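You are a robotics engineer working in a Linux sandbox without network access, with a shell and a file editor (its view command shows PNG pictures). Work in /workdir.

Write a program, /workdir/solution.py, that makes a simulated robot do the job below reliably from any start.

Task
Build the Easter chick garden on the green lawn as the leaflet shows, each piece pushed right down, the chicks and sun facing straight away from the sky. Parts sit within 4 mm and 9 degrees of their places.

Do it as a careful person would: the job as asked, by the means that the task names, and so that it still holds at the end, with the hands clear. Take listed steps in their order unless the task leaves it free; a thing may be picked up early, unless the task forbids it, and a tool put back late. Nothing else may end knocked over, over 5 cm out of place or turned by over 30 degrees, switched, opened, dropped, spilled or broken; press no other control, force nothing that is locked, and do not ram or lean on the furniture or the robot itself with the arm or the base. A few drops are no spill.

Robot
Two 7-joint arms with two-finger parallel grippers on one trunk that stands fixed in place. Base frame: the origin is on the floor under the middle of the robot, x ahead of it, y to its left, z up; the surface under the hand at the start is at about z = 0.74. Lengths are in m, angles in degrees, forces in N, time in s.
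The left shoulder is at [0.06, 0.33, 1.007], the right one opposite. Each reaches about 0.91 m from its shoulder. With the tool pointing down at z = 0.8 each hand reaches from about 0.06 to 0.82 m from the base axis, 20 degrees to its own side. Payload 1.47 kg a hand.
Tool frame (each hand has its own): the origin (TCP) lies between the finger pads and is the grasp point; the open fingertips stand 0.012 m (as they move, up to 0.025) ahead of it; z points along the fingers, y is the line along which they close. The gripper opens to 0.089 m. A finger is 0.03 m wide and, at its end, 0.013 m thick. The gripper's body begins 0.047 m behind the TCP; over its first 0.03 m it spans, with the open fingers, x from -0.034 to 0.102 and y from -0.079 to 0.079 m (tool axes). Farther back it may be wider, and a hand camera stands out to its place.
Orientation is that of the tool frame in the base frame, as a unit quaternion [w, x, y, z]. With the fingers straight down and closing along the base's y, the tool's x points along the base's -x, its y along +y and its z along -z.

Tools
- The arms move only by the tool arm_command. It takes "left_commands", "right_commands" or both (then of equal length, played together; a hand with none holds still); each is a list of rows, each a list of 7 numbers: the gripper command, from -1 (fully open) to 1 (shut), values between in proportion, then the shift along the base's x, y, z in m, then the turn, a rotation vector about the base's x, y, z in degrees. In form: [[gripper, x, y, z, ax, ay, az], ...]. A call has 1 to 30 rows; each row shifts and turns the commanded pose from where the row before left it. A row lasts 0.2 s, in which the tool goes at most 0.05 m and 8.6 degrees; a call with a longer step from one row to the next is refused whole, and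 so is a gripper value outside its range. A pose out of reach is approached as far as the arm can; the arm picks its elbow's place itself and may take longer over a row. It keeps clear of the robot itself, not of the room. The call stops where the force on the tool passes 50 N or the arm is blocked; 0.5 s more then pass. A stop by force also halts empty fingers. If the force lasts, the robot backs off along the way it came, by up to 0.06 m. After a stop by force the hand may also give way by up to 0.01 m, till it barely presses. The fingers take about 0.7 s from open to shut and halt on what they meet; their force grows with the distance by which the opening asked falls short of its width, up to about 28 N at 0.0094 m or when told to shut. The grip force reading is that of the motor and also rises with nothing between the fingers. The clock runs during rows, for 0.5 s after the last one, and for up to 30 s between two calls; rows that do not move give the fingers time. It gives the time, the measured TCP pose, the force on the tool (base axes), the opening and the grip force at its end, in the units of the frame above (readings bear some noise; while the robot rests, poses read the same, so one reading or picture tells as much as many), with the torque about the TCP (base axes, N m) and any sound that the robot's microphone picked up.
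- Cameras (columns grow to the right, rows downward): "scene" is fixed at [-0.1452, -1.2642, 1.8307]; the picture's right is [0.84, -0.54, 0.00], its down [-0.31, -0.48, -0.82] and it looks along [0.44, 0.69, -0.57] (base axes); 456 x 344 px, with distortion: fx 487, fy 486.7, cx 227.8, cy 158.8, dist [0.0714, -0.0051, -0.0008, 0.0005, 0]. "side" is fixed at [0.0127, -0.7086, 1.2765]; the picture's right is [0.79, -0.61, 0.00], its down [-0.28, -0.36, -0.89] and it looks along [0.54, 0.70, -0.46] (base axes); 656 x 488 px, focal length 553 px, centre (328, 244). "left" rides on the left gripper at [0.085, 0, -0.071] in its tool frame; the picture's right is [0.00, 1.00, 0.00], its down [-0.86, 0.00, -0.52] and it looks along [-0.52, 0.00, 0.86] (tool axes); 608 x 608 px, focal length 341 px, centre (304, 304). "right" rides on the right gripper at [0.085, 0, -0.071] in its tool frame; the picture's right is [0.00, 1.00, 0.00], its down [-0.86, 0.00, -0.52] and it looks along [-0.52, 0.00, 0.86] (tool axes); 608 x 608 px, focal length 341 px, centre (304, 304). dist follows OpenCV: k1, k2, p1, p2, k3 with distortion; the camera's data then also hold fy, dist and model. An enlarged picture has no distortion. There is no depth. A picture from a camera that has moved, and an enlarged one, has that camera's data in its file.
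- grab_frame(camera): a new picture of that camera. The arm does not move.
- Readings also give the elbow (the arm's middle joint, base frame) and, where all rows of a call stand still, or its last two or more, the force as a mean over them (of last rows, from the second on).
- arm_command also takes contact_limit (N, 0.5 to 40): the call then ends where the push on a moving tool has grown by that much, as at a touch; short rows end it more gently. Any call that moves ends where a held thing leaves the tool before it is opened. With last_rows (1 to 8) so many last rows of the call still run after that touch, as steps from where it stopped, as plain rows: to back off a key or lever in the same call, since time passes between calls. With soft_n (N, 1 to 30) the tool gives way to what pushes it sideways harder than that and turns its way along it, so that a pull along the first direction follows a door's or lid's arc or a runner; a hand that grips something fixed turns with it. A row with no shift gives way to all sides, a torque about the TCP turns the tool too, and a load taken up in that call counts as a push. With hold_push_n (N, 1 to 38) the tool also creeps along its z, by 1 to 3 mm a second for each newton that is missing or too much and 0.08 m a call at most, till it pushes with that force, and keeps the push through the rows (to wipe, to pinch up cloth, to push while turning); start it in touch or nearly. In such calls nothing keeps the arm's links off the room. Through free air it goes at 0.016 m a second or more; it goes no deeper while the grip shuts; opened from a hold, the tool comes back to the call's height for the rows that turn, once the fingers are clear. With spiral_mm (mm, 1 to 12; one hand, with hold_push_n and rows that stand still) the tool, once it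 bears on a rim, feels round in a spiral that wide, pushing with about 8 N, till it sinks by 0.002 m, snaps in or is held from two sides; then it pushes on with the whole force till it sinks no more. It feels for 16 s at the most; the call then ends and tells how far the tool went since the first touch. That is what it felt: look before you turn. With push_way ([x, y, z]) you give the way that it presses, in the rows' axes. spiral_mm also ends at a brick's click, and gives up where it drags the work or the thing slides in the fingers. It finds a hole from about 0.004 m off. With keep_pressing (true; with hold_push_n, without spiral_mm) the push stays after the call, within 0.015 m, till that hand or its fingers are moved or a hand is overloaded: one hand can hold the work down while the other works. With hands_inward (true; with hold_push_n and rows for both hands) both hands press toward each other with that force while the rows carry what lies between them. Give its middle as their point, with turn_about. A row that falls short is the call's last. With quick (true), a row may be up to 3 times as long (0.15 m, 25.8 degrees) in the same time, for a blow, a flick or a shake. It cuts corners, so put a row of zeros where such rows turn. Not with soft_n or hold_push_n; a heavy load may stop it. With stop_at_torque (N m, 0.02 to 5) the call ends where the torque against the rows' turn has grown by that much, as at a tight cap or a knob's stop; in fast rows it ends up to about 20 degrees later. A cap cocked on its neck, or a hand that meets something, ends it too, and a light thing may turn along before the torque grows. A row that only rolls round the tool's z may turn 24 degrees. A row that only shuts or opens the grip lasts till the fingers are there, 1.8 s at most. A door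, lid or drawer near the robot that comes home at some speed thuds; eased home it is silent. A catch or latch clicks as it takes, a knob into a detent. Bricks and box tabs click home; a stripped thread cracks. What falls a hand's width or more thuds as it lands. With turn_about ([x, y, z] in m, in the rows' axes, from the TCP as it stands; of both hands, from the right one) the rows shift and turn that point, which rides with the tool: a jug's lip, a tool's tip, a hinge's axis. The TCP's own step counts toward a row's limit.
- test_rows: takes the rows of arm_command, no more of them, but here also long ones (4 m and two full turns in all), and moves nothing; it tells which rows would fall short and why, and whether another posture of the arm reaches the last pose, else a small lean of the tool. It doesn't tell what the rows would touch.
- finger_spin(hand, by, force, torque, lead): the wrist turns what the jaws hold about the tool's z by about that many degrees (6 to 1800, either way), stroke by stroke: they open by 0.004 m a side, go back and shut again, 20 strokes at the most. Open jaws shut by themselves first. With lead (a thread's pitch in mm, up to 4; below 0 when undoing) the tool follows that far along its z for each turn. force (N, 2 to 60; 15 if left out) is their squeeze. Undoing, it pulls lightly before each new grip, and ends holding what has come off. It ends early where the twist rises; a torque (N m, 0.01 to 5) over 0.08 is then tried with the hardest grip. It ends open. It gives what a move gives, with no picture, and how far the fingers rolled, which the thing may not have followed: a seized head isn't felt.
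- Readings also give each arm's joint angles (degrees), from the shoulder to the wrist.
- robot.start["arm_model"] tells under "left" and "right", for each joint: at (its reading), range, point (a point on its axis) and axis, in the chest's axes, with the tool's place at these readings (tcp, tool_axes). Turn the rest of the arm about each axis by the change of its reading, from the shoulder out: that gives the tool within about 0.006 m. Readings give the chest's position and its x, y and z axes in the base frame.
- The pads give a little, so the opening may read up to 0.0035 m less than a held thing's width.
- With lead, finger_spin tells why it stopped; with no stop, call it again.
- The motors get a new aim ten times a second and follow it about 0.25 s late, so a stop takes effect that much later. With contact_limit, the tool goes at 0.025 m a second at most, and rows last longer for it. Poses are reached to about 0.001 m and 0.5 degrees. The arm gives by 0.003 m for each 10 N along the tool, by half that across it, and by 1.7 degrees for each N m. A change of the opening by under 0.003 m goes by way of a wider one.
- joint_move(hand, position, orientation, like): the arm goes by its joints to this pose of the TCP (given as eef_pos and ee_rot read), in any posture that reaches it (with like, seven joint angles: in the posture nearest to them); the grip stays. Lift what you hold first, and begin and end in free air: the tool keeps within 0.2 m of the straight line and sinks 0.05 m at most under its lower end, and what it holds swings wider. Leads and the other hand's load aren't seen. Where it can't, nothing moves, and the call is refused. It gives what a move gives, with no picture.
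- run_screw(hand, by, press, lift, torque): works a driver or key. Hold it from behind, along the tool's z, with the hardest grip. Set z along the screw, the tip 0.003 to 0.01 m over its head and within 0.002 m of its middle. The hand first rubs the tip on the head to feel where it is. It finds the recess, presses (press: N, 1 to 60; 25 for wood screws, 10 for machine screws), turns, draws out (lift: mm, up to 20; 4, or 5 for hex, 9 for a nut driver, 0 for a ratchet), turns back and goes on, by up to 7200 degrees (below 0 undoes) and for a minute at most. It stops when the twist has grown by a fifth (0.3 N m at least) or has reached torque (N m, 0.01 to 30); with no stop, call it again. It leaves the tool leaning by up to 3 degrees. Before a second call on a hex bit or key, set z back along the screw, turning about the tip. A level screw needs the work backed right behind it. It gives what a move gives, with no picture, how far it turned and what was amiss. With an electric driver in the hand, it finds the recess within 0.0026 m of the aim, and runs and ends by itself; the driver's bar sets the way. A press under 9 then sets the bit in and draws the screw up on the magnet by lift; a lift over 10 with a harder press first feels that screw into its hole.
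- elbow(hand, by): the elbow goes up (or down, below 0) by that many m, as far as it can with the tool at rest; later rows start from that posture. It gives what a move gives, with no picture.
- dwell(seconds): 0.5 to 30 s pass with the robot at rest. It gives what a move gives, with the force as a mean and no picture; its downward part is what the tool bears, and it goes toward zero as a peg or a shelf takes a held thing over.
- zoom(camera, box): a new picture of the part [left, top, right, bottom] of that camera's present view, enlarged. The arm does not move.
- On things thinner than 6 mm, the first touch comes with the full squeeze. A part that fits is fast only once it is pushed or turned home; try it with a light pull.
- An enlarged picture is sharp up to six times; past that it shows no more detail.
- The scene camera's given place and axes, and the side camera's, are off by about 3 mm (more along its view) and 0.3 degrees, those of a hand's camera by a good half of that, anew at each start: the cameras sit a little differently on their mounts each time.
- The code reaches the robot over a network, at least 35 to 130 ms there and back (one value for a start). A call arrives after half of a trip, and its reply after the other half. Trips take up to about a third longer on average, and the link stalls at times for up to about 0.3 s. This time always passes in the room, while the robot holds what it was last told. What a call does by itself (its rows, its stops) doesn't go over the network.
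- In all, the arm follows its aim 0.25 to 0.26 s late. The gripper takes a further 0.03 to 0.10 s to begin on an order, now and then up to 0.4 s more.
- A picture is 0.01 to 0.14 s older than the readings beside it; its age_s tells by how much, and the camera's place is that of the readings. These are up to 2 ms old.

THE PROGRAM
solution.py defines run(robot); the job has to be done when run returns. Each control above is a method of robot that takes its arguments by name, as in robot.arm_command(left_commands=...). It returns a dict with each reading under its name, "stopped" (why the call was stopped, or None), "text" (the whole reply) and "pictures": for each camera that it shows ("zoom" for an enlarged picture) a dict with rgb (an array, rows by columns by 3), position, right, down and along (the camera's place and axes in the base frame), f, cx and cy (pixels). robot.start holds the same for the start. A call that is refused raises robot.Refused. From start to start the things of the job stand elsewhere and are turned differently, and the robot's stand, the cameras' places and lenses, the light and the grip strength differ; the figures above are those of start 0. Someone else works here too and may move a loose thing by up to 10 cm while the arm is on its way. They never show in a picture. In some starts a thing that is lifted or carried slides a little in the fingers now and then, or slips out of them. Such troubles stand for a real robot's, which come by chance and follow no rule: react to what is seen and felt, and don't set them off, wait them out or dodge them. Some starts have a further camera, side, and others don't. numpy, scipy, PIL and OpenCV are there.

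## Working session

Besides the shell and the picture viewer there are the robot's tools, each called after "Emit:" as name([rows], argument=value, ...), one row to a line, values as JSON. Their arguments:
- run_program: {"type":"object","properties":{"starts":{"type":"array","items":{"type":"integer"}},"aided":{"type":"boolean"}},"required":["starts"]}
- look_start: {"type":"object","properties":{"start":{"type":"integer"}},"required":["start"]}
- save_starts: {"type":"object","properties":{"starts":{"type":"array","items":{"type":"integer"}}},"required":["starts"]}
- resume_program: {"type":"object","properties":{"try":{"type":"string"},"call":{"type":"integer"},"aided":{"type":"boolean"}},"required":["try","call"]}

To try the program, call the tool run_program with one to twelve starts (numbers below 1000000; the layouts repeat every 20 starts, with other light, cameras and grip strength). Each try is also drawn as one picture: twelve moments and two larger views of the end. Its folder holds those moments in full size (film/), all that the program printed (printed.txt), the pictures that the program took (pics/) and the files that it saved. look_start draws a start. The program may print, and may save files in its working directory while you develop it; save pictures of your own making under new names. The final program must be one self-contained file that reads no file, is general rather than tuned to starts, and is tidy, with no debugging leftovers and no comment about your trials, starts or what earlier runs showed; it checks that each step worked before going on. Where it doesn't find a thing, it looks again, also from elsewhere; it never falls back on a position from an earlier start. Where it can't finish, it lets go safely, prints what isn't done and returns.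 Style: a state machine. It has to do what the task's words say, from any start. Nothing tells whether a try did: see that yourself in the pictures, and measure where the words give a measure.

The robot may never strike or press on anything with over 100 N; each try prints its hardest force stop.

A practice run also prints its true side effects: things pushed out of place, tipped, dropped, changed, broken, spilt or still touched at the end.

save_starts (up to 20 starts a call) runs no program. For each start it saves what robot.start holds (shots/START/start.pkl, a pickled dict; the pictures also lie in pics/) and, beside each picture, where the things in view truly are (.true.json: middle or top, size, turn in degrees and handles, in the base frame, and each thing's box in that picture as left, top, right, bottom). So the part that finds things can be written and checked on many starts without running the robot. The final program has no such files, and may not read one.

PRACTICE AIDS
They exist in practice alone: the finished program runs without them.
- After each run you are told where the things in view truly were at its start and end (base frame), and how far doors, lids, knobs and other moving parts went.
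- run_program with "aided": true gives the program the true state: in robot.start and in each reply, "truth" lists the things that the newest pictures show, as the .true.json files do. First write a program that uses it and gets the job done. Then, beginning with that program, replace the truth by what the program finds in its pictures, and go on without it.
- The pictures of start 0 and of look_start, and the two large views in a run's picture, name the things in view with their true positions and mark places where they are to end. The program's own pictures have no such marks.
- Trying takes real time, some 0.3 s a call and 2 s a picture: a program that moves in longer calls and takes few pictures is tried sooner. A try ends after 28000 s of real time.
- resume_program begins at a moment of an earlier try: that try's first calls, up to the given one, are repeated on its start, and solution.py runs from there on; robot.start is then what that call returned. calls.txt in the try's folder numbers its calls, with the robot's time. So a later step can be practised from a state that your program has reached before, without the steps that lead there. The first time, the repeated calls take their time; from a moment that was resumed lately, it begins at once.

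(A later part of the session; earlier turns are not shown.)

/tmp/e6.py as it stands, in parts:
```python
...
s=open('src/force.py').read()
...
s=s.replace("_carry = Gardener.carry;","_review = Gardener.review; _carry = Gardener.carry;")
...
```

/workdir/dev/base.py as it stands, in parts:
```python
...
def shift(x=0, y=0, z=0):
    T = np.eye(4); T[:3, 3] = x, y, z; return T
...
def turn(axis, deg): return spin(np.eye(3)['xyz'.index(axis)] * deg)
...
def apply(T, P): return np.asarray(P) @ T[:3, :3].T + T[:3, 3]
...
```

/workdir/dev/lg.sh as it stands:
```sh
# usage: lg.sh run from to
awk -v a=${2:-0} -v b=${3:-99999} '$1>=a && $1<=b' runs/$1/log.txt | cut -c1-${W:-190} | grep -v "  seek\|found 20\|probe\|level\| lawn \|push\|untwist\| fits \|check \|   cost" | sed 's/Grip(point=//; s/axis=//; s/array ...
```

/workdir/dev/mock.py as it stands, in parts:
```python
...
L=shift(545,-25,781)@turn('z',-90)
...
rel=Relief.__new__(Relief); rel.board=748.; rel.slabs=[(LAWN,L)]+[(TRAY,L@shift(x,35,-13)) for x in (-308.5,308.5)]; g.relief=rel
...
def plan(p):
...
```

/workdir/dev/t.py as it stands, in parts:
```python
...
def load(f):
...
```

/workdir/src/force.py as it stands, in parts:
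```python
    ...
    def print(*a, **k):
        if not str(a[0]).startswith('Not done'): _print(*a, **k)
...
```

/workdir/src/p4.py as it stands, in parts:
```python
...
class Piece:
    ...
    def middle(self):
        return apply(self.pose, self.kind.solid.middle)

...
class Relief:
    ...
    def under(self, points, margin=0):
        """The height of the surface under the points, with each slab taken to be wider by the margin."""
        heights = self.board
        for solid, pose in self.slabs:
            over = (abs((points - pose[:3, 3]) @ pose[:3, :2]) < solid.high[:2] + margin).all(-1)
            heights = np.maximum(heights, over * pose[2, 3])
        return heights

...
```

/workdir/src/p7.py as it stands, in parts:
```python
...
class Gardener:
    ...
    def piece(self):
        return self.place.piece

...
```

Emit:
run_program(starts=[74,75,76,77,78], aided=true)

```text
start 74: the program ran to its end; ended at 1526 s after 583 calls; force stops 0; side effects: none; picture: runs/022_start74/film.png
truly, at the start (base frame, m): sky backdrop middle [0.58, 0.367, 0.822], turned 0.0 degrees; foam sun middle [0.71, 0.215, 0.825], turned -90.0 degrees; picket panel middle [0.655, 0.321, 0.787], turned 0.0 degrees; picket panel middle [0.505, 0.321, 0.787], turned 0.0 degrees; picket panel middle [0.655, 0.276, 0.787], turned 0.0 degrees; picket panel middle [0.505, 0.276, 0.787], turned 0.0 degrees; card wicket middle [0.639, 0.215, 0.787], turned -90.0 degrees; raffia nest middle [0.55, 0.212, 0.772], turned -90.0 degrees; striped egg middle [0.46, 0.212, 0.783], turned -90.0 degrees; foam tulip middle [0.456, -0.405, 0.787], turned -90.0 degrees; foam tulip middle [0.58, -0.405, 0.787], turned -90.0 degrees; foam tulip middle [0.704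, -0.405, 0.787], turned -90.0 degrees; foam tulip middle [0.518, -0.405, 0.787], turned -90.0 degrees; foam tulip middle [0.642, -0.405, 0.787], turned -90.0 degrees; chick body middle [0.471, -0.261, 0.783], turned -70.0 degrees; chick head middle [0.466, -0.337, 0.776], turned -120.0 degrees
truly, at the end (base frame, m): sky backdrop middle [0.58, 0.367, 0.822], turned 0.0 degrees; foam sun middle [0.71, 0.215, 0.825], turned -90.0 degrees; picket panel middle [0.655, 0.32, 0.787], turned 0.0 degrees; picket panel middle [0.505, 0.32, 0.787], turned 0.0 degrees; picket panel middle [0.655, 0.275, 0.787], turned 0.0 degrees; picket panel middle [0.505, 0.275, 0.787], turned 0.0 degrees; card wicket middle [0.64, 0.215, 0.787], turned -90.0 degrees; raffia nest middle [0.595, -0.021, 0.785], turned -87.0 degrees; striped egg middle [0.595, -0.021, 0.81], turned -101.0 degrees; foam tulip middle [0.486, -0.137, 0.8], turned -124.0 degrees; foam tulip middle [0.58, -0.405, 0.787], turned -90.0 degrees; foam tulip middle [0.704, -0.405, 0.787], turned -90.0 degrees; foam tulip middle [0.518, -0.405, 0.787], turned -90.0 degrees; foam tulip middle [0.606, 0.087, 0.8], turned -57.0 degrees; chick body middle [0.472, -0.261, 0.783], turned -70.0 degrees; chick head middle [0.466, -0.337, 0.776], turned -120.0 degrees
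Setback in carry: forced
Setback in carry: forced
Setback in carry: forced
Setback in carry: forced
undone []
end 1525.5 setbacks ['forced', 'forced', 'forced', 'forced']

start 75: the program ran to its end; ended at 2216 s after 776 calls; force stops 1, the hardest at 50 N; side effects: none; picture: runs/022_start75/film.png
truly, at the start (base frame, m): sky backdrop middle [0.58, 0.367, 0.822], turned 0.0 degrees; foam sun middle [0.71, 0.215, 0.825], turned -90.0 degrees; picket panel middle [0.655, 0.321, 0.787], turned 0.0 degrees; picket panel middle [0.505, 0.321, 0.787], turned 0.0 degrees; picket panel middle [0.655, 0.276, 0.787], turned 0.0 degrees; picket panel middle [0.505, 0.276, 0.787], turned 0.0 degrees; card wicket middle [0.639, 0.215, 0.787], turned -90.0 degrees; raffia nest middle [0.55, 0.212, 0.772], turned -90.0 degrees; striped egg middle [0.46, 0.212, 0.783], turned -90.0 degrees; foam tulip middle [0.456, -0.405, 0.787], turned -90.0 degrees; foam tulip middle [0.58, -0.405, 0.787], turned -90.0 degrees; foam tulip middle [0.704, -0.405, 0.787], turned -90.0 degrees; foam tulip middle [0.518, -0.405, 0.787], turned -90.0 degrees; foam tulip middle [0.642, -0.405, 0.787], turned -90.0 degrees; chick body middle [0.471, -0.261, 0.783], turned -70.0 degrees; chick head middle [0.466, -0.337, 0.776], turned -120.0 degrees
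truly, at the end (base frame, m): sky backdrop middle [0.58, 0.367, 0.822], turned 0.0 degrees; foam sun middle [0.71, 0.215, 0.825], turned -90.0 degrees; picket panel middle [0.655, 0.32, 0.787], turned 0.0 degrees; picket panel middle [0.505, 0.32, 0.787], turned 0.0 degrees; picket panel middle [0.655, 0.275, 0.787], turned 0.0 degrees; picket panel middle [0.505, 0.275, 0.787], turned 0.0 degrees; card wicket middle [0.64, 0.215, 0.787], turned -90.0 degrees; raffia nest middle [0.596, -0.02, 0.785], turned -90.0 degrees; striped egg middle [0.596, -0.02, 0.81], turned -112.0 degrees; foam tulip middle [0.485, -0.136, 0.8], turned -143.0 degrees; foam tulip middle [0.58, -0.405, 0.787], turned -90.0 degrees; foam tulip middle [0.704, -0.405, 0.787], turned -90.0 degrees; foam tulip middle [0.518, -0.405, 0.787], turned -90.0 degrees; foam tulip middle [0.605, 0.088, 0.8], turned -176.0 degrees; chick body middle [0.471, -0.261, 0.783], turned -70.0 degrees; chick head middle [0.466, -0.337, 0.776], turned -120.0 degrees
Setback in carry: forced
Setback in pick: the left arm stopped: stopped in row 1 (left hand): the force on the tool passed its limit at 50 N (the readings are from after the stop); the commanded pose is now the measured one
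Setback in carry: forced
Setback in carry: forced
Setback in carry: forced
Setback in pick: the piece has left the fingers
Setback in pick: the fingers met something on the way down
Setback in pick: the fingers did not close on the piece as they should
undone []
end 2215.2 setbacks ['forced', 'the left arm stopped: stopped in row 1 (left hand)', 'forced', 'forced', 'forced', 'the piece has left the fingers', 'the fingers met something on the way down', 'the fingers did not close on the piece as they sho']

start 76: the program ran to its end; ended at 2132 s after 768 calls; force stops 0; side effects: none; picture: runs/022_start76/film.png
truly, at the start (base frame, m): sky backdrop middle [0.58, 0.367, 0.822], turned 0.0 degrees; foam sun middle [0.71, 0.215, 0.825], turned -90.0 degrees; picket panel middle [0.655, 0.321, 0.787], turned 0.0 degrees; picket panel middle [0.505, 0.321, 0.787], turned 0.0 degrees; picket panel middle [0.655, 0.276, 0.787], turned 0.0 degrees; picket panel middle [0.505, 0.276, 0.787], turned 0.0 degrees; card wicket middle [0.639, 0.215, 0.787], turned -90.0 degrees; raffia nest middle [0.55, 0.212, 0.772], turned -90.0 degrees; striped egg middle [0.46, 0.212, 0.783], turned -90.0 degrees; foam tulip middle [0.456, -0.405, 0.787], turned -90.0 degrees; foam tulip middle [0.58, -0.405, 0.787], turned -90.0 degrees; foam tulip middle [0.704, -0.405, 0.787], turned -90.0 degrees; foam tulip middle [0.518, -0.405, 0.787], turned -90.0 degrees; foam tulip middle [0.642, -0.405, 0.787], turned -90.0 degrees; chick body middle [0.471, -0.261, 0.783], turned -70.0 degrees; chick head middle [0.466, -0.337, 0.776], turned -120.0 degrees
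truly, at the end (base frame, m): sky backdrop middle [0.58, 0.367, 0.822], turned 0.0 degrees; foam sun middle [0.71, 0.215, 0.825], turned -90.0 degrees; picket panel middle [0.655, 0.32, 0.787], turned 0.0 degrees; picket panel middle [0.505, 0.32, 0.787], turned 0.0 degrees; picket panel middle [0.655, 0.275, 0.787], turned 0.0 degrees; picket panel middle [0.505, 0.275, 0.787], turned 0.0 degrees; card wicket middle [0.639, 0.215, 0.787], turned -90.0 degrees; raffia nest middle [0.595, -0.021, 0.785], turned -89.0 degrees; striped egg middle [0.594, -0.021, 0.81], turned 114.0 degrees; foam tulip middle [0.578, -0.195, 0.759], turned 86.0 degrees; foam tulip middle [0.58, -0.405, 0.787], turned -90.0 degrees; foam tulip middle [0.704, -0.405, 0.787], turned -90.0 degrees; foam tulip middle [0.518, -0.405, 0.787], turned -90.0 degrees; foam tulip middle [0.607, 0.088, 0.8], turned -15.0 degrees; chick body middle [0.471, -0.261, 0.783], turned -70.0 degrees; chick head middle [0.466, -0.337, 0.776], turned -120.0 degrees
Setback in carry: forced
Setback in carry: forced
Setback in carry: forced
Setback in carry: forced
Setback in pick: the fingers met something on the way down
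Setback in pick: the fingers met something on the way down
undone [8]
end 2132.2 setbacks ['forced', 'forced', 'forced', 'forced', 'the fingers met something on the way down', 'the fingers met something on the way down']

start 77: the program ran to its end; ended at 2085 s after 785 calls; force stops 0; side effects: none; picture: runs/022_start77/film.png
truly, at the start (base frame, m): sky backdrop middle [0.58, 0.367, 0.822], turned 0.0 degrees; foam sun middle [0.71, 0.215, 0.825], turned -90.0 degrees; picket panel middle [0.655, 0.321, 0.787], turned 0.0 degrees; picket panel middle [0.505, 0.321, 0.787], turned 0.0 degrees; picket panel middle [0.655, 0.276, 0.787], turned 0.0 degrees; picket panel middle [0.505, 0.276, 0.787], turned 0.0 degrees; card wicket middle [0.639, 0.215, 0.787], turned -90.0 degrees; raffia nest middle [0.55, 0.212, 0.772], turned -90.0 degrees; striped egg middle [0.46, 0.212, 0.783], turned -90.0 degrees; foam tulip middle [0.456, -0.405, 0.787], turned -90.0 degrees; foam tulip middle [0.58, -0.405, 0.787], turned -90.0 degrees; foam tulip middle [0.704, -0.405, 0.787], turned -90.0 degrees; foam tulip middle [0.518, -0.405, 0.787], turned -90.0 degrees; foam tulip middle [0.642, -0.405, 0.787], turned -90.0 degrees; chick body middle [0.471, -0.261, 0.783], turned -70.0 degrees; chick head middle [0.466, -0.337, 0.776], turned -120.0 degrees
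truly, at the end (base frame, m): sky backdrop middle [0.58, 0.367, 0.822], turned 0.0 degrees; foam sun middle [0.71, 0.215, 0.825], turned -90.0 degrees; picket panel middle [0.655, 0.32, 0.787], turned 0.0 degrees; picket panel middle [0.505, 0.32, 0.787], turned 0.0 degrees; picket panel middle [0.655, 0.275, 0.787], turned 0.0 degrees; picket panel middle [0.505, 0.275, 0.787], turned 0.0 degrees; card wicket middle [0.64, 0.215, 0.787], turned -90.0 degrees; raffia nest middle [0.596, -0.021, 0.785], turned -90.0 degrees; striped egg middle [0.595, -0.021, 0.81], turned -167.0 degrees; foam tulip middle [0.485, -0.137, 0.8], turned -31.0 degrees; foam tulip middle [0.58, -0.405, 0.787], turned -90.0 degrees; foam tulip middle [0.704, -0.405, 0.787], turned -90.0 degrees; foam tulip middle [0.518, -0.405, 0.787], turned -90.0 degrees; foam tulip middle [0.605, 0.088, 0.8], turned -31.0 degrees; chick body middle [0.471, -0.262, 0.783], turned -60.0 degrees; chick head middle [0.466, -0.337, 0.776], turned -120.0 degrees
Setback in carry: forced
Setback in carry: forced
Setback in carry: forced
Setback in pick: the fingers met something on the way down
Setback in pick: the fingers did not close on the piece as they should
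Setback in carry: forced
undone []
end 2085.2 setbacks ['forced', 'forced', 'forced', 'the fingers met something on the way down', 'the fingers did not close on the piece as they sho', 'forced']

start 78: the program ran to its end; ended at 1989 s after 727 calls; force stops 0; side effects: none; picture: runs/022_start78/film.png
truly, at the start (base frame, m): sky backdrop middle [0.58, 0.367, 0.822], turned 0.0 degrees; foam sun middle [0.71, 0.215, 0.825], turned -90.0 degrees; picket panel middle [0.655, 0.321, 0.787], turned 0.0 degrees; picket panel middle [0.505, 0.321, 0.787], turned 0.0 degrees; picket panel middle [0.655, 0.276, 0.787], turned 0.0 degrees; picket panel middle [0.505, 0.276, 0.787], turned 0.0 degrees; card wicket middle [0.639, 0.215, 0.787], turned -90.0 degrees; raffia nest middle [0.55, 0.212, 0.772], turned -90.0 degrees; striped egg middle [0.46, 0.212, 0.783], turned -90.0 degrees; foam tulip middle [0.456, -0.405, 0.787], turned -90.0 degrees; foam tulip middle [0.58, -0.405, 0.787], turned -90.0 degrees; foam tulip middle [0.704, -0.405, 0.787], turned -90.0 degrees; foam tulip middle [0.518, -0.405, 0.787], turned -90.0 degrees; foam tulip middle [0.642, -0.405, 0.787], turned -90.0 degrees; chick body middle [0.471, -0.261, 0.783], turned -70.0 degrees; chick head middle [0.466, -0.337, 0.776], turned -120.0 degrees
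truly, at the end (base frame, m): sky backdrop middle [0.58, 0.367, 0.822], turned 0.0 degrees; foam sun middle [0.71, 0.215, 0.825], turned -90.0 degrees; picket panel middle [0.655, 0.32, 0.787], turned 0.0 degrees; picket panel middle [0.505, 0.32, 0.787], turned 0.0 degrees; picket panel middle [0.655, 0.275, 0.787], turned 0.0 degrees; picket panel middle [0.505, 0.275, 0.787], turned 0.0 degrees; card wicket middle [0.64, 0.215, 0.787], turned -90.0 degrees; raffia nest middle [0.595, -0.02, 0.785], turned -89.0 degrees; striped egg middle [0.594, -0.02, 0.81], turned -82.0 degrees; foam tulip middle [0.485, -0.136, 0.8], turned -102.0 degrees; foam tulip middle [0.58, -0.405, 0.787], turned -90.0 degrees; foam tulip middle [0.704, -0.405, 0.787], turned -90.0 degrees; foam tulip middle [0.518, -0.405, 0.787], turned -90.0 degrees; foam tulip middle [0.605, 0.088, 0.8], turned -30.0 degrees; chick body middle [0.471, -0.261, 0.783], turned -70.0 degrees; chick head middle [0.466, -0.337, 0.776], turned -120.0 degrees
Setback in carry: forced
Setback in carry: forced
Setback in carry: forced
Setback in carry: forced
Setback in pick: the fingers met something on the way down
Setback in pick: the piece has left the fingers
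Setback in pick: the fingers did not close on the piece as they should
undone []
end 1988.8 setbacks ['forced', 'forced', 'forced', 'forced', 'the fingers met something on the way down', 'the piece has left the fingers', 'the fingers did not close on the piece as they sho']
```

```bash
cd /workdir; W=220 sh dev/lg.sh 022_start75 0 900; echo; echo ---- 76; W=220 sh dev/lg.sh 022_start76 900 3000
```

```text
 79 #34 == nest [-4. 50. 0.] 0
 121 #38 pick left cost 0.45 heading 90.08 lean 0.0 (0, 0, 15), ([-1., 0., 0.]), width=50, risk=0) False seen True [-0.9 1. 0. ] 0.56
 129 #43 gap 50.0 force [-0.7, -0.5, -0.5]
 133 #44 carry insert [1000.0, 2.7] False
 152 #55 == egg [-4. 50. 13.5] 0
 159 #57 pick left cost 0.0 heading 89.84 lean 0.0 (0, 0, 25), ([-1., 0., 0.]), width=30, risk=0) False seen True [-0.2 -0.5 -0. ] 0.78
 167 #63 gap 29.4 force [0.0, 0.0, 0.9]
 174 #65 FORCED DROP egg 0.33 [491.6 156.4 836.7]
 176 #67 SETBACK carry forced
 178 #68 gap 0.0 at [491.7 156.4 836.9]
 182 #71 == egg [-4. 50. 13.5] lost 1
 209 #80 realign [-0.1 -0.1 0. ] [-0. -0. -0.] 0.74
 276 #102 found [463.2 158.8 762.1] up [-1. -0.1 -0.1] front [-0.1 1. 0.3] 0.69 true [-0.2 0.2 0.9] yaw 103 tilt 95
 276 #102 == egg [-4. 50. 13.5] 1
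 301 #107 pick left cost 304.45 heading 90.16 lean 0.1 ([ 0.9, 5. , 15.6]), array([ 0.1, 0.1, -1. ]), width=50, risk=304) False seen True [-0.1 -0.3 0. ] 0.45
 311 #114 SETBACK pick the left arm stopped: stopped in row 1 (left hand): the force on the tool passed its limit at 50 N (the readings are from after the stop); the commanded pose is now the measured one
 316 #117 == egg [-4. 50. 13.5] lost 2
 343 #126 realign [-0.1 0.1 0. ] [-0. -0. 0.] 0.76
 400 #145 found [460.7 157.2 761.6] up [-1. -0.1 -0.1] front [-0.1 1. 0.3] 0.7 true [ 0.3 -0.2 0.4] yaw 103 tilt 95
 400 #145 == egg [-4. 50. 13.5] 2
 416 #148 pick right cost 300.45 heading -89.92 lean 0.01 ([ 2.3, 1.2, 15.4]), array([ 0.1, 0.1, -1. ]), width=50, risk=300) True seen True [-0.2 -0.3 -0. ] 0.63
 423 #153 ground True 2.02 49.6 [-1.5, 1.6, 1.9]
 425 #155 gap 49.6 force [0.4, 2.1, 2.2]
 428 #156 carry hand_over [1000.0, inf, inf, 121.1] True
 438 #160 held [ 0.3 -0.2 -0.1] [ 0.5 -1.3 -0.1] 0.74 gap 49.6
 438 #160 carry hand_over [1000.0, inf, inf, 121.3] False
 456 #163 hand over [13.1, 9.1, -39.3, 118.8, 59.1, 96.7, 5.9] [57.2, 11.8, -23.3, 108.9, 85.2, 51.6, -45.2] (0, 0, 25), ([-0.9, 0.5, 0. ]), width=30, risk=0) 49.6 128.96
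 461 #165 at [-0.2 0.6 -0.2] t joints allow a turn about the tool's z of: [130.0, -220.0] chest position: [-0.0, 0.0002, 1.0071] chest axes: [[1.0, 0.0, 0.0], [0.0, 1.0, 0.0], [0.0, 0.0, 1.0]] stops so far: 1, the h
 463 #167 gap 30.0 force [-2.2, 0.4, 3.1]
 474 #172 carry restore [1000.0, inf, 57.5, inf] True
 500 #181 realign [0.1 0.3 0. ] [-0. -0. -0.] 0.73
 504 #182 carry restore [1000.0, inf, 57.5, inf] True
 513 #186 held [-0.5 0.4 1.6] [-0.3 -0.1 -0. ] 0.75 gap 30.0
 513 #186 carry restore [1000.0, inf, 60.6, inf] False
 536 #195 == egg [-4. 50. 13.5] lost 3
 566 #204 realign [ 0.2 -0.1 0. ] [-0. -0. -0.] 0.73
 628 #225 found [460.1 211.5 782.2] up [-0. 0.1 1. ] front [-0.4 0.9 -0.1] 0.85 true [-0.1 0.5 0.8] yaw 37 tilt 0
 628 #225 == egg [-4. 50. 13.5] 3
 656 #230 pick left cost 0.0 heading 83.03 lean 0.0 (0, 0, 25), ([-0.9, 0.5, 0. ]), width=30, risk=0) False seen True [-0.1 0.2 0. ] 0.78
 663 #235 gap 29.4 force [0.5, 0.3, 1.2]
 666 #236 carry insert [1000.0, 11.1] False
 686 #248 == red tulip [-112. 60. 0.] 0
 704 #253 pick right cost 0.0 heading -135.04 lean 15.0 (0, 0, 43.5), ([-0.7, 0.7, 0. ]), width=22, risk=0) False seen True [ 0. -0. -0.] 0.66
 711 #258 gap 21.5 force [0.2, 1.0, -0.4]
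 718 #260 FORCED DROP red tulip 0.62 [ 480.4 -210.4 861.4]
 721 #262 SETBACK carry forced
 722 #263 gap 0.1 at [ 480.6 -210.4 861.5]
 727 #266 == red tulip [-112. 60. 0.] lost 1
 754 #275 realign [0.2 0.5 0. ] [ 0. -0. 0.1] 0.74
 812 #294 found [ 469. -192.9 776.4] up [-0.4 0.4 0.8] front [ 0.2 -0.8 0.5] 0.8 true [ 0. -0.1 0.6] yaw -117 tilt 38
 812 #294 == red tulip [-112. 60. 0.] 1
 840 #299 pick right cost 2.8 heading -53.08 lean 6.48 (0, 0, 42), ([-1. , -0.3, 0. ]), width=22, risk=0) True seen True [ 0.5 -0.4 -0. ] 0.62
 849 #304 ground True 0.11 21.6 [-1.7, -2.5, 3.8]
 851 #306 gap 21.6 force [-1.0, -2.7, 3.7]
 854 #307 carry insert [1000.0, 2.9] True
 881 #316 realign [-0.5 0.4 0. ] [ 0. -0. -0.1] 0.68
 885 #317 carry insert [1000.0, 2.8] True
 893 #321 held [ 1.3 -1. 1.1] [-1. -1.1 -0. ] 0.89 gap 21.6
 893 #321 carry insert [1000.0, 2.5] False

---- 76
 902 #328 pick right cost 311.95 heading -90.16 lean 0.05 ([-0.5, 0.6, 19.6]), array([ 0.1, 0.1, -1. ]), width=71, risk=304) True seen True [ 0. -0.3 -0. ] 0.77
 914 #335 ground False 3.95 70.3 [-1.4, -0.6, 1.8]
 916 #337 gap 70.3 force [0.4, 0.0, 1.7]
 919 #338 carry put_down [1000.0, inf, inf, inf] True
 934 #343 == red tulip [-112. 60. 0.] lost 2
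 961 #352 realign [-0.2 0.1 0. ] [-0. -0. -0.] 0.74
 1017 #371 found [ 530.6 -110.1 789.4] up [-1. 0.1 0.2] front [-0.1 0.5 -0.8] 0.94 true [ 0.4 0.1 -0.4] yaw -151 tilt 81
 1017 #371 == red tulip [-112. 60. 0.] 2
 1042 #375 pick right cost 4.87 heading -186.21 lean 45.01 (0, 0, 42), ([-0.9, -0.5, 0. ]), width=22, risk=0) True seen True [ 0.3 -0.2 0. ] 0.85
 1054 #383 ground True 0.11 22.5 [-0.1, -1.2, 0.1]
 1056 #385 gap 22.5 force [0.5, -0.1, 1.5]
 1059 #386 carry insert [1000.0, 4.0] True
 1089 #395 realign [0.1 0.1 0. ] [ 0. -0. -0.] 0.71
 1093 #396 carry insert [1000.0, 3.2] True
 1101 #400 held [-1.6 1.1 -1.4] [-0.6 -0.6 0. ] 0.87 gap 22.5
 1101 #400 carry insert [1000.0, 4.7] False
 1146 #419 == red tulip [112. -60. 0.] 0
 1154 #422 pick right cost 0.0 heading -89.84 lean 0.0 (0, 0, 43.5), ([-1., 0., 0.]), width=22, risk=0) False seen True [-0.9 0.9 -0. ] 0.69
 1161 #427 gap 22.4 force [-0.7, 0.1, -0.4]
 1168 #429 FORCED DROP red tulip 0.83 [ 539.5 -206.4 862.5]
 1171 #431 SETBACK carry forced
 1172 #432 gap 0.0 at [ 539.7 -206.4 862.8]
 1177 #435 == red tulip [112. -60. 0.] lost 1
 1203 #444 realign [-0. 0.1 0. ] [ 0. -0. -0.1] 0.73
 1260 #463 found [ 577.9 -195.2 759.7] up [ 1. -0.1 0. ] front [-0. 0.1 1. ] 0.86 true [ 0.1 0.2 -0.7] yaw -171 tilt 88
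 1260 #463 == red tulip [112. -60. 0.] 1
 1260 #463 no room []
 1260 #463 == chick body [-72. -5. 0.] 0
 1289 #468 pick right cost 0.29 heading -34.55 lean 0.0 (0, 0, 23.5), ([-1., 0., 0.]), width=46, risk=0) False seen True [-1.2 -0.5 0. ] 0.79
 1297 #473 gap 45.8 force [0.4, 0.0, 0.6]
 1300 #474 carry insert [1000.0, 0.6] False
 1320 #486 == red tulip [112. -60. 0.] lost 1
 1347 #495 realign [-0.3 0.1 0. ] [ 0. -0. -0.1] 0.75
 1410 #516 found [ 577.8 -195.1 759.7] up [ 1. -0.1 0. ] front [0.1 0.8 0.6] 0.88 true [ 0.2 0.1 -0.7] yaw -125 tilt 88
 1410 #516 == red tulip [112. -60. 0.] 1
 1410 #516 no room []
 1410 #516 == chick head [-72. -5. 44.3] 0
 1435 #520 pick right cost 0.0 heading -180.0 lean 25.0 (0, 0, 16.5), ([-1. , 0.3, 0. ]), width=31, risk=0) False seen True [-1. -0.8 0. ] 0.76
 1443 #526 gap 30.4 force [-0.3, 0.7, 1.7]
 1450 #528 FORCED DROP chick head 0.08 [ 476. -206.8 830.5]
 1452 #530 SETBACK carry forced
 1454 #531 gap 0.0 at [ 476.1 -206.8 830.6]
 1458 #534 == chick head [-72. -5. 44.3] lost 1
 1487 #543 realign [-0.3 -0. 0. ] [ 0. -0. 0.] 0.76
 1552 #564 found [ 477. -208.5 767. ] up [-0.1 -0.3 0.9] front [-1. -0.2 -0.2] 0.85 true [ -11. -128.5 9. ] yaw -43 tilt 0
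 1552 #564 == chick head [-72. -5. 44.3] 1
 1584 #568 pick left cost 5.15 heading 256.7 lean 25.07 (0, 0, 13.3), ([-0.5, -0.9, 0.1]), width=31, risk=0) False seen True [-0.2 -0.2 -0. ] 0.65
 1590 #571 SETBACK pick the fingers met something on the way down
 1594 #574 == chick head [-72. -5. 44.3] lost 2
 1626 #584 realign [-0.2 0.1 0. ] [-0. -0. -0.1] 0.85
 1684 #603 found [ 477.3 -209.7 767. ] up [-0.2 -0.1 1. ] front [-1. -0.2 -0.2] 0.83 true [ -11.3 -127.3 9. ] yaw -41 tilt 0
 1684 #603 == chick head [-72. -5. 44.3] 2
 1710 #606 pick left cost 5.15 heading 72.66 lean 25.2 (0, 0, 13.3), ([-0.5, -0.9, 0.1]), width=31, risk=0) False seen True [ 0.1 -0.9 0. ] 0.74
 1717 #610 SETBACK pick the fingers met something on the way down
 1722 #613 == chick head [-72. -5. 44.3] lost 3
 1753 #624 realign [-0.4 -0. 0. ] [-0. -0. -0.1] 0.83
 1811 #643 found [ 477.3 -208.8 767. ] up [-0.2 -0.3 1. ] front [-1. -0.2 -0.2] 0.85 true [ -11.3 -128.2 9. ] yaw -43 tilt 0
 1811 #643 == chick head [-72. -5. 44.3] 3
 1850 #648 pick right cost 16.29 heading -82.88 lean 15.0 (0, 0, 13.3), ([-0.1, -1. , 0.2]), width=31, risk=0) True seen True [0.3 0.2 0. ] 0.75
 1862 #656 ground True 0.71 27.5 [-0.1, -0.6, 0.2]
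 1864 #658 gap 27.4 force [0.2, 0.2, -0.8]
 1868 #659 carry insert [1000.0, 5.5] True
 1894 #668 realign [-0.2 -0.1 0. ] [ 0. -0. -0.1] 0.79
 1899 #669 carry insert [1000.0, 5.9] True
 1907 #673 held [-5.2 0.6 -6.7] [18.1 36.5 13.6] 0.84 gap 27.4
 1907 #673 carry restore [1000.0, inf, 52.7, inf] False
 1933 #683 == chick head [-72. -5. 44.3] lost 4
 1960 #692 realign [-0. -0.1 0. ] [ 0. -0. 0.] 0.73
 2022 #713 found [ 568.5 -343.6 776.5] up [-0.2 0.1 1. ] front [-0.6 -0.8 -0. ] 0.93 true [-102.5 6.6 -0.5] yaw -82 tilt 0
 2022 #713 == chick head [-72. -5. 44.3] 4
 2045 #717 pick right cost 0.0 heading -143.24 lean 10.67 (0, 0, 16.5), ([-1. , 0.3, 0. ]), width=31, risk=0) False seen True [ 0.2 -0.2 0. ] 0.78
 2054 #723 gap 31.0 force [-0.4, 0.6, 0.1]
 2057 #724 carry insert [1000.0, 1.2] False
 2095 #749 carry insert [1000.0, 0.3] True
 2102 #753 held [-1.2 -0.7 -1. ] [ 0.2 10.4 2.1] 0.88 gap 31.0
 2102 #753 carry insert [1000.0, 9.2] False
 2132 #768 == red tulip [112. -60. 0.] 1
 2132 #768 no room []
```

```bash
cd /workdir; cat dev/tr.py; cd dev; python tr.py 022_start75 106 118; awk '$1>=276 && $1<=316' ../runs/022_start75/log.txt | cut -c1-250
```

```text
import pickle,sys,numpy as np
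np.set_printoptions(precision=1,suppress=True,linewidth=200)
T=pickle.load(open(sys.argv[1]+'/trace.pkl','rb')); a,b=int(sys.argv[2]),int(sys.argv[3]); names=sys.argv[4:]
for i,(n,kw,o) in enumerate(T):
    if not a<=i+1<=b: continue
    h='left' if ('left_commands' in kw or kw.get('camera')=='left' or kw.get('hand')=='left') else 'right'
    tr=o.get('truth') or []; tr=tr['things'] if isinstance(tr,dict) else tr
    s=' '.join(f"{t['name'][-6:]}{np.array(t['centre'])*1000}" for t in tr if any(x in t['name'] for x in names))
    print(i+1,n[:4],h[0],o.get('clock'),len(kw.get(h+'_commands',[])),np.array(o.get(h+'_eef_pos',[0]))*1000,np.array(o.get(h+'_ft_force',[0])),o.get(h+'_finger_gap'),(o.get('stopped') or '')[:40],s)
   276 #102       seek egg [(463, 159, 762, 95, 0.69), (463, 159, 762, 95, 0.69), (456, 157, 762, 66, 0.47), (465, 159, 763, 34, 0.49), (456, 157, 762, 66, 0.47), (463, 160, 755, 24, 0.43)]
   276 #102 found [463.2 158.8 762.1] up [-1.  -0.1 -0.1] front [-0.1  1.   0.3] 0.69 true [-0.2  0.2  0.9] yaw 103 tilt 95
   276 #102 == egg [-4.  50.  13.5]  1
   276 #102    cost 337.25
   301 #107 pick left cost 304.45 heading 90.16 lean 0.1 Grip(point=array([ 0.9,  5. , 15.6]), axis=array([ 0.1,  0.1, -1. ]), width=50, risk=304) False seen True [-0.1 -0.3  0. ] 0.45
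   311 #114 SETBACK pick the left arm stopped: stopped in row 1 (left hand): the force on the tool passed its limit at 50 N (the readings are from after the stop); the commanded pose is now the measured one
   316 #117 == egg [-4.  50.  13.5] lost 2Traceback (most recent call last):
  File "/workdir/dev/tr.py", line 3, in <module>
    T=pickle.load(open(sys.argv[1]+'/trace.pkl','rb')); a,b=int(sys.argv[2]),int(sys.argv[3]); names=sys.argv[4:]
                  ~~~~^^^^^^^^^^^^^^^^^^^^^^^^^^^^^^^
FileNotFoundError: [Errno 2] No such file or directory: '022_start75/trace.pkl'
```

```bash
cd /workdir/dev; python tr.py ../runs/022_start75 106 118 egg; python - <<'E'
import pickle
T=pickle.load(open('../runs/022_start75/trace.pkl','rb'))
for i in range(110,115): print(i+1, T[i][1] if len(str(T[i][1]))<400 else str(T[i][1])[:400]); 
print(T[113][2]['text'][:1500])
E
```

```text
106 arm_ l 300.9 2 [461.5 155.2 948.3] [0.  0.6 0.2] 0.0601  ed egg[463. 159. 763.]
107 zoom l None 0 [0] [0] None  ed egg[463. 159. 763.]
108 arm_ l 302.7 5 [463.4 153.6 817. ] [-0.6 -0.4 -0.5] 0.0601  ed egg[463. 159. 763.]
109 arm_ l 305.5 9 [464.1 155.5 776.9] [-0.2  0.7  0.2] 0.0601 stopped in row 9 (left hand): the force  ed egg[463. 159. 763.]
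110 arm_ l 306.5 2 [464.1 155.2 776.7] [-0.1  1.7  5.7] 0.0603  ed egg[463. 159. 763.]
111 arm_ l 307.5 2 [463.3 155.1 776. ] [-1.5  4.7 10.8] 0.061  ed egg[463. 159. 763.]
112 arm_ l 308.5 2 [463.7 154.9 775.5] [-2.7  7.2 14.9] 0.0621  ed egg[463. 159. 763.]
113 arm_ l 310.1 2 [462.3 154.4 775.1] [-5.3  9.5 21.3] 0.0633  ed egg[463. 159. 763.]
114 arm_ l 311.3 1 [462.  154.4 778.5] [1.  2.2 4.4] 0.0495 stopped in row 1 (left hand): the force  ed egg[462. 158. 763.]
115 arm_ l 312.7 3 [461.2 153.6 778.2] [-0.2  0.4 -0.2] 0.0514  ed egg[461. 157. 762.]
116 arm_ l 314.2 3 [461.2 153.6 778.2] [ 1.2  0.3 -0.1] 0.0611  ed egg[461. 157. 762.]
117 arm_ l 316.0 6 [463.  154.  823.4] [-0.6  0.   0.1] 0.0611  ed egg[461. 157. 762.]
118 arm_ l 319.2 13 [ 400.   379.7 1034.2] [ 0.5 -0.3 -0.4] 0.0611  ed egg[461. 157. 762.]
111 {'left_commands': [[-0.348314606741573, -0.000622211144168432, -0.0006633317240079806, -0.0027859699333189383, 0.0, 0.0, 0.0], [-0.348314606741573, 0.0, 0.0, 0.0, 0.0, 0.0, 0.0]]}
112 {'left_commands': [[-0.348314606741573, 8.128664896335068e-05, -0.0005834678708075672, -0.0022263284198931615, 0.0, 0.0, 0.0], [-0.348314606741573, 0.0, 0.0, 0.0, 0.0, 0.0, 0.0]]}
113 {'left_commands': [[-0.348314606741573, -0.0003932329593492909, -0.0006479678144918637, -0.0022819230607248075, 0.4864825893543619, -0.8736250634122202, 0.17671942852924974], [-0.348314606741573, 0.0, 0.0, 0.0, 0.0, 0.0, 0.0]]}
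114 {'left_commands': [[1.0, 0.0, 0.0, 0.0, 0.0, 0.0, 0.0]]}
115 {'left_commands': [[-0.1573033707865168, 0.0, 0.0, 0.0, 0.0, 0.0, 0.0], [-0.1573033707865168, 0.0, 0.0, 0.0, 0.0, 0.0, 0.0], [-0.1573033707865168, 0.0, 0.0, 0.0, 0.0, 0.0, 0.0]]}
clock: 311.3
left_eef_pos: [0.462, 0.1544, 0.7785]
left_ee_rot: [-0.008, -0.704, 0.71, 0.005]
left_ft_force: [1.0, 2.2, 4.4]
left_mean force: [-7.25, 9.8, 24.08]
left_torque: [-0.01, -0.01, -0.08]
left_finger_gap: 0.0495
left_grip_force: 26.1
left_joint angles: [24.7, 14.1, -1.2, 134.5, 1.7, 32.4, -68.4]
left_elbow: [0.172, 0.2805, 1.2775]
right_eef_pos: [0.5196, -0.3242, 0.9981]
right_ee_rot: [-0.408, 0.58, -0.576, -0.408]
right_ft_force: [0.4, -0.9, -0.1]
right_mean force: [-0.08, 0.4, 0.05]
right_torque: [-0.02, 0.01, 0.04]
right_finger_gap: 0.0888
right_grip_force: 0.1
right_joint angles: [9.3, 21.9, -42.4, 108.7, 66.2, 109.1, 41.2]
right_elbow: [0.2093, -0.3426, 1.2643]
left joints allow a turn about the tool's z of: [150.0, -280.0]
chest position: [-0.0, 0.0002, 1.0071]
chest axes: [[1.0, -0.0001, 0.0001], [0.0001, 1.0, 0.0], [-0.0001, 0.0, 1.0]]
stops so far: 1, the hardest at 50 N
stopped in row 1 (left hand): the force on the tool passed its limit at 50 N (the readings are from after the stop); the commanded pose is now the measured one
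```

```bash
cd /workdir/dev; cat m7.py | head -40; ls ../runs/022_start76/*.pkl
```

```text
from mock import *
rng=np.random.default_rng(int(sys.argv[1]))
def lay(i,tilt,yaw,roll,xy):
    for k,q in enumerate(g.places): q.piece.pose=L@q.pose if k<i else q.piece.home
    p=g.places[i]; T=turn('z',yaw)@turn('x',tilt)@turn('z',roll); s=p.kind.solid
    pts=apply(T,s.cloud); T=shift(*xy-(pts.min(0)+pts.max(0))[:2]/2)@T; pts=apply(T,s.cloud); p.piece.pose=shift(z=(rel.under(pts)-pts[:,2]).max())@T; p.piece.stray=True
    print(tilt,round(yaw),round(p.piece.middle[2]),plan(p)[0],flush=True); p.piece.stray=False
for i,tilt in ((4,81),(7,81))*4:
    lay(i,tilt,90+180*rng.integers(2)+rng.uniform(-20,20),rng.uniform(0,360),np.array([rng.uniform(460,640),rng.choice([-205,155])+rng.uniform(-3,3)]))
../runs/022_start76/dump_0268.7.pkl
../runs/022_start76/dump_0429.0.pkl
../runs/022_start76/dump_0632.7.pkl
../runs/022_start76/dump_0876.9.pkl
../runs/022_start76/dump_1017.2.pkl
../runs/022_start76/dump_1260.2.pkl
../runs/022_start76/dump_1410.1.pkl
../runs/022_start76/dump_1552.3.pkl
../runs/022_start76/dump_1683.6.pkl
../runs/022_start76/dump_1811.0.pkl
../runs/022_start76/dump_2021.7.pkl
../runs/022_start76/trace.pkl
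```

```bash
cd /workdir/dev; sed -n 1,40p mock.py; cat > m8.py <<'E'
from mock import *
rng=np.random.default_rng(0)
def lay(i,tilt,yaw,roll,xy,upto=None):
    for k,q in enumerate(g.places): q.piece.pose=L@q.pose if k<(upto or i) and k!=i else q.piece.home
    p=g.places[i]; T=turn('z',yaw)@turn('x',tilt)@turn('z',roll); s=p.kind.solid
    T=shift(*xy-apply(T,s.middle)[:2])@T; pts=apply(T,s.cloud); p.piece.pose=shift(z=(rel.under(pts,-2)-pts[:,2]).max())@T; p.piece.stray=True
    print(tilt,round(yaw),p.piece.middle.round(),plan(p)[0],flush=True); p.piece.stray=False
for y in (-195,-196,-198,-201,-205):
  for yaw in (84,90,96):
    lay(8,85,yaw,0,np.array([578,y]))
E
timeout 550 python m8.py
```

```text
import sys,pickle,numpy as np,os,time
os.chdir('/tmp'); sys.path.insert(0,'/workdir'); sys.path.insert(0,'/workdir/dev')
import solution as S
from solution import *
class R:
    def __init__(s):
        s.start=pickle.load(open('/workdir/shots/0/start.pkl','rb'))
r=R(); S._R.append(Link(r)); g=Gardener(r)
def P_(x, y, yaw): return shift(x, y, 768) @ turn('z', yaw)
TRUE = [(SKY, P_(580, 367, 0)), (SUN, P_(710, 215, -90)), (WICKET, P_(639, 215, -90)), (NEST, P_(550, 212, -90)), (EGG, P_(460, 212, -90))] + [(PANEL, P_(x, y, 0)) for x in (505, 655) for y in (276, 321)] \
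  + [(c, P_(x, -405, -90)) for c, x in zip((RED,PURPLE,PURPLE,RED,PINK), (456, 518, 580, 642, 704))] + [(BODY, P_(x, -262, a - 90)) for x, a in ((470, 20), (570, -35), (670, 10))] + [(HEAD, P_(x, -340, a - 90)) for x, a in ((470, -30), (570, 15), (670, -50))]
L=shift(545,-25,781)@turn('z',-90)
for a in g.arms: a.lawn=L
rel=Relief.__new__(Relief); rel.board=748.; rel.slabs=[(LAWN,L)]+[(TRAY,L@shift(x,35,-13)) for x in (-308.5,308.5)]; g.relief=rel
pieces=[Piece(k,T,1,T) for k,T in TRUE]
for p in g.places:
    p.piece=min((q for q in pieces if q.kind is p.kind),key=lambda q:norm(q.middle-(L@p.pose)[:3,3])); pieces.remove(p.piece)
def plan(p):
    g.place=p; t0=time.time(); pl=g.planner(); arm,gr=pl.picking(); cost=0
    if not gr: return f'{p.kind.name:13s} NO GRASP {time.time()-t0:.1f}s', 'none'
    G=p.piece.pose@inv(gr.hold.pose); h=arm.unwound(G,90*arm.side); w=gr.hold.grip.width
    o=[(*pl.placing(arm,gr.hold,h),'insert'),(1000,None,'down')]
    if o[0][0]>45: o+=[(*pl.parking(arm,gr.hold,h),'park'),(*pl.passing(arm,gr.hold),'pass')]
    c,T,what=min(o,key=first)
    s=f"{p.kind.name:13s} {arm.name:5s} from {G[:2,3].round()} w {w} gc {gr.cost:.1f} gr {int(gr.grounded)} lean {lean_of(G@DOWN):3.0f} pick {h:5.0f} room {clearance(G,gr.opening,pl.obstacles,way_out(G)):4.1f} {what} {c:.1f}"
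    if what in('insert','park'):
        T=T@inv(gr.hold.pose); s+=f" place {arm.unwound(T,h):5.0f} lean {lean_of(T@DOWN):3.0f} room {clearance(T,w+12,pl.obstacles,way_out(T)):4.1f} {pl.ascent(T,gr.hold)[0]:.1f} {np.array(pl.ascent(T,gr.hold)[1][:2]).round()}"
    if what=='pass':
        gv,tk=T; tk=tk.hold; tp=gv@gr.hold.pose@inv(tk.pose); s+=f" give {gv[:3,3].round()} h {yaw_of(gv@DOWN):.0f} l {lean_of(gv@DOWN):.0f} take {tp[:3,3].round()} h {yaw_of(tp@DOWN):.0f} l {lean_of(tp@DOWN):.0f} {gr.hold.grip.point} {tk.grip.point}"
    return s+f" cost {cost:.1f} {time.time()-t0:.1f}s", what
if __name__=='__main__':
    for p in g.places:
        print(plan(p)[0]); p.piece.pose=L@p.pose
85 84 [ 578. -195.  758.] red tulip     right from [ 579. -204.] w 71 gc 311.9 gr 1 lean   0 pick   -90 room  8.3 pass 68.2 give [ 496. -293. 1001.] h -54 l 38 take [ 509. -256. 1008.] h 147 l 71 [-0.9 -2.6 19.4] (0, 0, 43.5) cost 0.0 3.6s
85 90 [ 578. -195.  758.] red tulip     right from [ 578. -207.] w 71 gc 314.8 gr 1 lean   0 pick   -90 room 11.3 down 1000.0 cost 0.0 2.5s
85 96 [ 578. -195.  784.] red tulip     right from [ 561. -197.] w 6 gc 16.0 gr 1 lean   0 pick  -174 room 14.5 pass 43.3 give [ 490. -308.  971.] h -90 l 50 take [ 490. -255.  999.] h 90 l 50 (0, 0, 10) (0, 0, 43.5) cost 0.0 12.3s
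85 84 [ 578. -196.  758.] red tulip     right from [ 579. -205.] w 71 gc 311.9 gr 1 lean   0 pick   -90 room  9.3 pass 68.2 give [ 496. -293. 1001.] h -54 l 38 take [ 509. -256. 1008.] h 147 l 71 [-0.9 -2.6 19.4] (0, 0, 43.5) cost 0.0 3.2s
85 90 [ 578. -196.  758.] red tulip     right from [ 578. -208.] w 71 gc 314.8 gr 1 lean   0 pick   -90 room 12.3 down 1000.0 cost 0.0 3.2s
85 96 [ 578. -196.  782.] red tulip     right from [ 570. -202.] w 6 gc 12.6 gr 1 lean  15 pick  -173 room  3.6 pass 50.8 give [ 491. -301.  976.] h -76 l 44 take [ 484. -251.  999.] h 16 l 44 (0, 0, 10) (0, 0, 43.5) cost 0.0 7.7s
85 84 [ 578. -198.  758.] red tulip     right from [ 579. -207.] w 71 gc 311.9 gr 1 lean   0 pick   -90 room 11.3 pass 68.2 give [ 496. -293. 1001.] h -54 l 38 take [ 509. -256. 1008.] h 147 l 71 [-0.9 -2.6 19.4] (0, 0, 43.5) cost 0.0 2.9s
85 90 [ 578. -198.  758.] red tulip     right from [ 578. -206.] w 71 gc 310.8 gr 1 lean   0 pick   -90 room 10.3 pass 70.2 give [ 495. -290.  995.] h -51 l 36 take [ 507. -253. 1005.] h 144 l 68 [-0.  -5.6 18.9] (0, 0, 43.5) cost 0.0 3.8s
85 96 [ 578. -198.  758.] red tulip     right from [ 579. -205.] w 71 gc 310.9 gr 1 lean   0 pick   -90 room  9.4 pass 68.9 give [ 495. -290.  992.] h -48 l 34 take [ 504. -250. 1001.] h 141 l 66 [-7.1 -2.5 18.6] (0, 0, 43.5) cost 0.0 3.7s
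85 84 [ 578. -201.  758.] red tulip     right from [ 579. -206.] w 71 gc 307.9 gr 1 lean   0 pick   -90 room 10.3 pass 75.0 give [ 493. -291. 1007.] h -63 l 40 take [ 510. -259. 1011.] h 151 l 73 [ 3.1 -2.5 19. ] (0, 0, 43.5) cost 0.0 3.7s
85 90 [ 578. -201.  758.] red tulip     right from [ 578. -205.] w 71 gc 313.8 gr 1 lean   0 pick   -90 room  9.3 pass 71.8 give [ 492. -288. 1001.] h -60 l 38 take [ 509. -256. 1008.] h 147 l 71 [-4.  -5.6 18.9] (0, 0, 43.5) cost 0.0 3.8s
85 96 [ 578. -201.  758.] red tulip     right from [ 579. -208.] w 71 gc 310.9 gr 1 lean   0 pick   -90 room 12.4 pass 68.9 give [ 495. -290.  992.] h -48 l 34 take [ 504. -250. 1001.] h 141 l 66 [-7.1 -2.5 18.6] (0, 0, 43.5) cost 0.0 4.1s
85 84 [ 578. -205.  758.] red tulip     right from [ 579. -206.] w 71 gc 310.9 gr 1 lean   0 pick   -90 room 10.3 pass 81.2 give [ 490. -289.  995.] h 75 l 55 take [ 470. -263. 1003.] h 25 l 59 [-0.9 -2.6 19.4] (0, 0, 43.5) cost 0.0 3.3s
85 90 [ 578. -205.  758.] red tulip     right from [ 578. -205.] w 71 gc 309.8 gr 1 lean   0 pick   -90 room  9.3 down 1000.0 cost 0.0 4.6s
85 96 [ 578. -205.  758.] red tulip     right from [ 579. -208.] w 71 gc 306.9 gr 1 lean   0 pick   -90 room 12.4 pass 65.9 give [ 492. -289.  999.] h -57 l 36 take [ 507. -253. 1005.] h 144 l 68 [-3.1 -2.5 19. ] (0, 0, 43.5) cost 0.0 3.7s
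```

```bash
cd /workdir/dev; cat r1.py; grep -n "1260\|1410" ../runs/022_start76/log.txt | cut -c1-330 | head; grep " lawn " ../runs/022_start76/log.txt; grep realign ../runs/022_start76/log.txt
```

```text
from t import *
ims=[]
for d in sys.argv[1:]:
    _,o=survey(d); V=o['left'][2]+o['right'][2]; L=o['left'][0]
    line=[l for l in open(f'/workdir/runs/{d}/log.txt') if 'found 20' in l][0]
    ps=eval(line[line.index('['):]); K={k.name[:9]:k for k in KINDS.values()}
    pieces=[Piece(K[n],shift(x,y,z)@turn('z',a)) for n,x,y,z,a in ps]
    t0=time.time(); r=Relief(L,V,pieces); print(d,[((inv(L)@p)[:3,3],yaw_of(inv(L)@p)) for _,p in r.slabs[1:]],time.time()-t0,rss()); t0=time.time(); print(r.open_spot(np.vstack([p.points for p in pieces]),np.array([520,150])),time.time()-t0)
129:  1260 #463       seek red tulip [(578, -195, 760, 89, 0.86), (578, -195, 760, 89, 0.85), (599, -200, 733, 10, 0.5), (589, -198, 742, 27, 0.53), (600, -200, 733, 8, 0.51), (610, -200, 740, 20, 0.38)]
130:  1260 #463 found [ 577.9 -195.2  759.7] up [ 1.  -0.1  0. ] front [-0.   0.1  1. ] 0.86 true [ 0.1  0.2 -0.7] yaw -171 tilt 88
131:  1260 #463 == red tulip [112. -60.   0.]  1
132:  1260 #463    cost inf
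133:  1260 #463    cost inf
134:  1260 #463 no room []
135:  1260 #463 == chick body [-72.  -5.   0.]  0
136:  1260 #463    cost 1.15
148:  1410 #516       seek red tulip [(578, -195, 760, 89, 0.87), (578, -195, 760, 89, 0.88), (587, -198, 743, 33, 0.51), (578, -195, 760, 89, 0.86), (605, -201, 737, 10, 0.45), (610, -201, 741, 22, 0.38)]
149:  1410 #516 found [ 577.8 -195.1  759.7] up [ 1.  -0.1  0. ] front [0.1 0.8 0.6] 0.88 true [ 0.2  0.1 -0.7] yaw -125 tilt 88
    42 #18 lawn left [544.3 -24.6 780.6] [-0.  0.  0.] [ 0.8  2.5 -1.3] [0.  0.1 0. ] 0.06 7
    78 #34 lawn right [544.8 -24.2 781.4] [-0.   0.1 -0.1] [ 1.2 -0.1 -1.8] [ 0.1  0.2 -0.1] 0.08 7
   211 #84 realign [0.1 0.  0. ] [-0. -0.  0.] 0.88
   368 #135 realign [1.1 0.  0. ] [-0. -0.  0.] 0.8
   507 #179 realign [ 1.1 -0.   0. ] [-0.  -0.   0.1] 0.84
   571 #202 realign [1.3 0.3 0. ] [-0. -0. -0.] 0.79
   817 #302 realign [1.4 0.2 0. ] [ 0.  -0.   0.1] 0.77
   961 #352 realign [-0.2  0.1  0. ] [-0. -0. -0.] 0.74
  1089 #395 realign [0.1 0.1 0. ] [ 0. -0. -0.] 0.71
  1203 #444 realign [-0.   0.1  0. ] [ 0.  -0.  -0.1] 0.73
  1347 #495 realign [-0.3  0.1  0. ] [ 0.  -0.  -0.1] 0.75
  1487 #543 realign [-0.3 -0.   0. ] [ 0. -0.  0.] 0.76
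  1626 #584 realign [-0.2  0.1  0. ] [-0.  -0.  -0.1] 0.85
  1753 #624 realign [-0.4 -0.   0. ] [-0.  -0.  -0.1] 0.83
  1894 #668 realign [-0.2 -0.1  0. ] [ 0.  -0.  -0.1] 0.79
  1960 #692 realign [-0.  -0.1  0. ] [ 0. -0.  0.] 0.73
```

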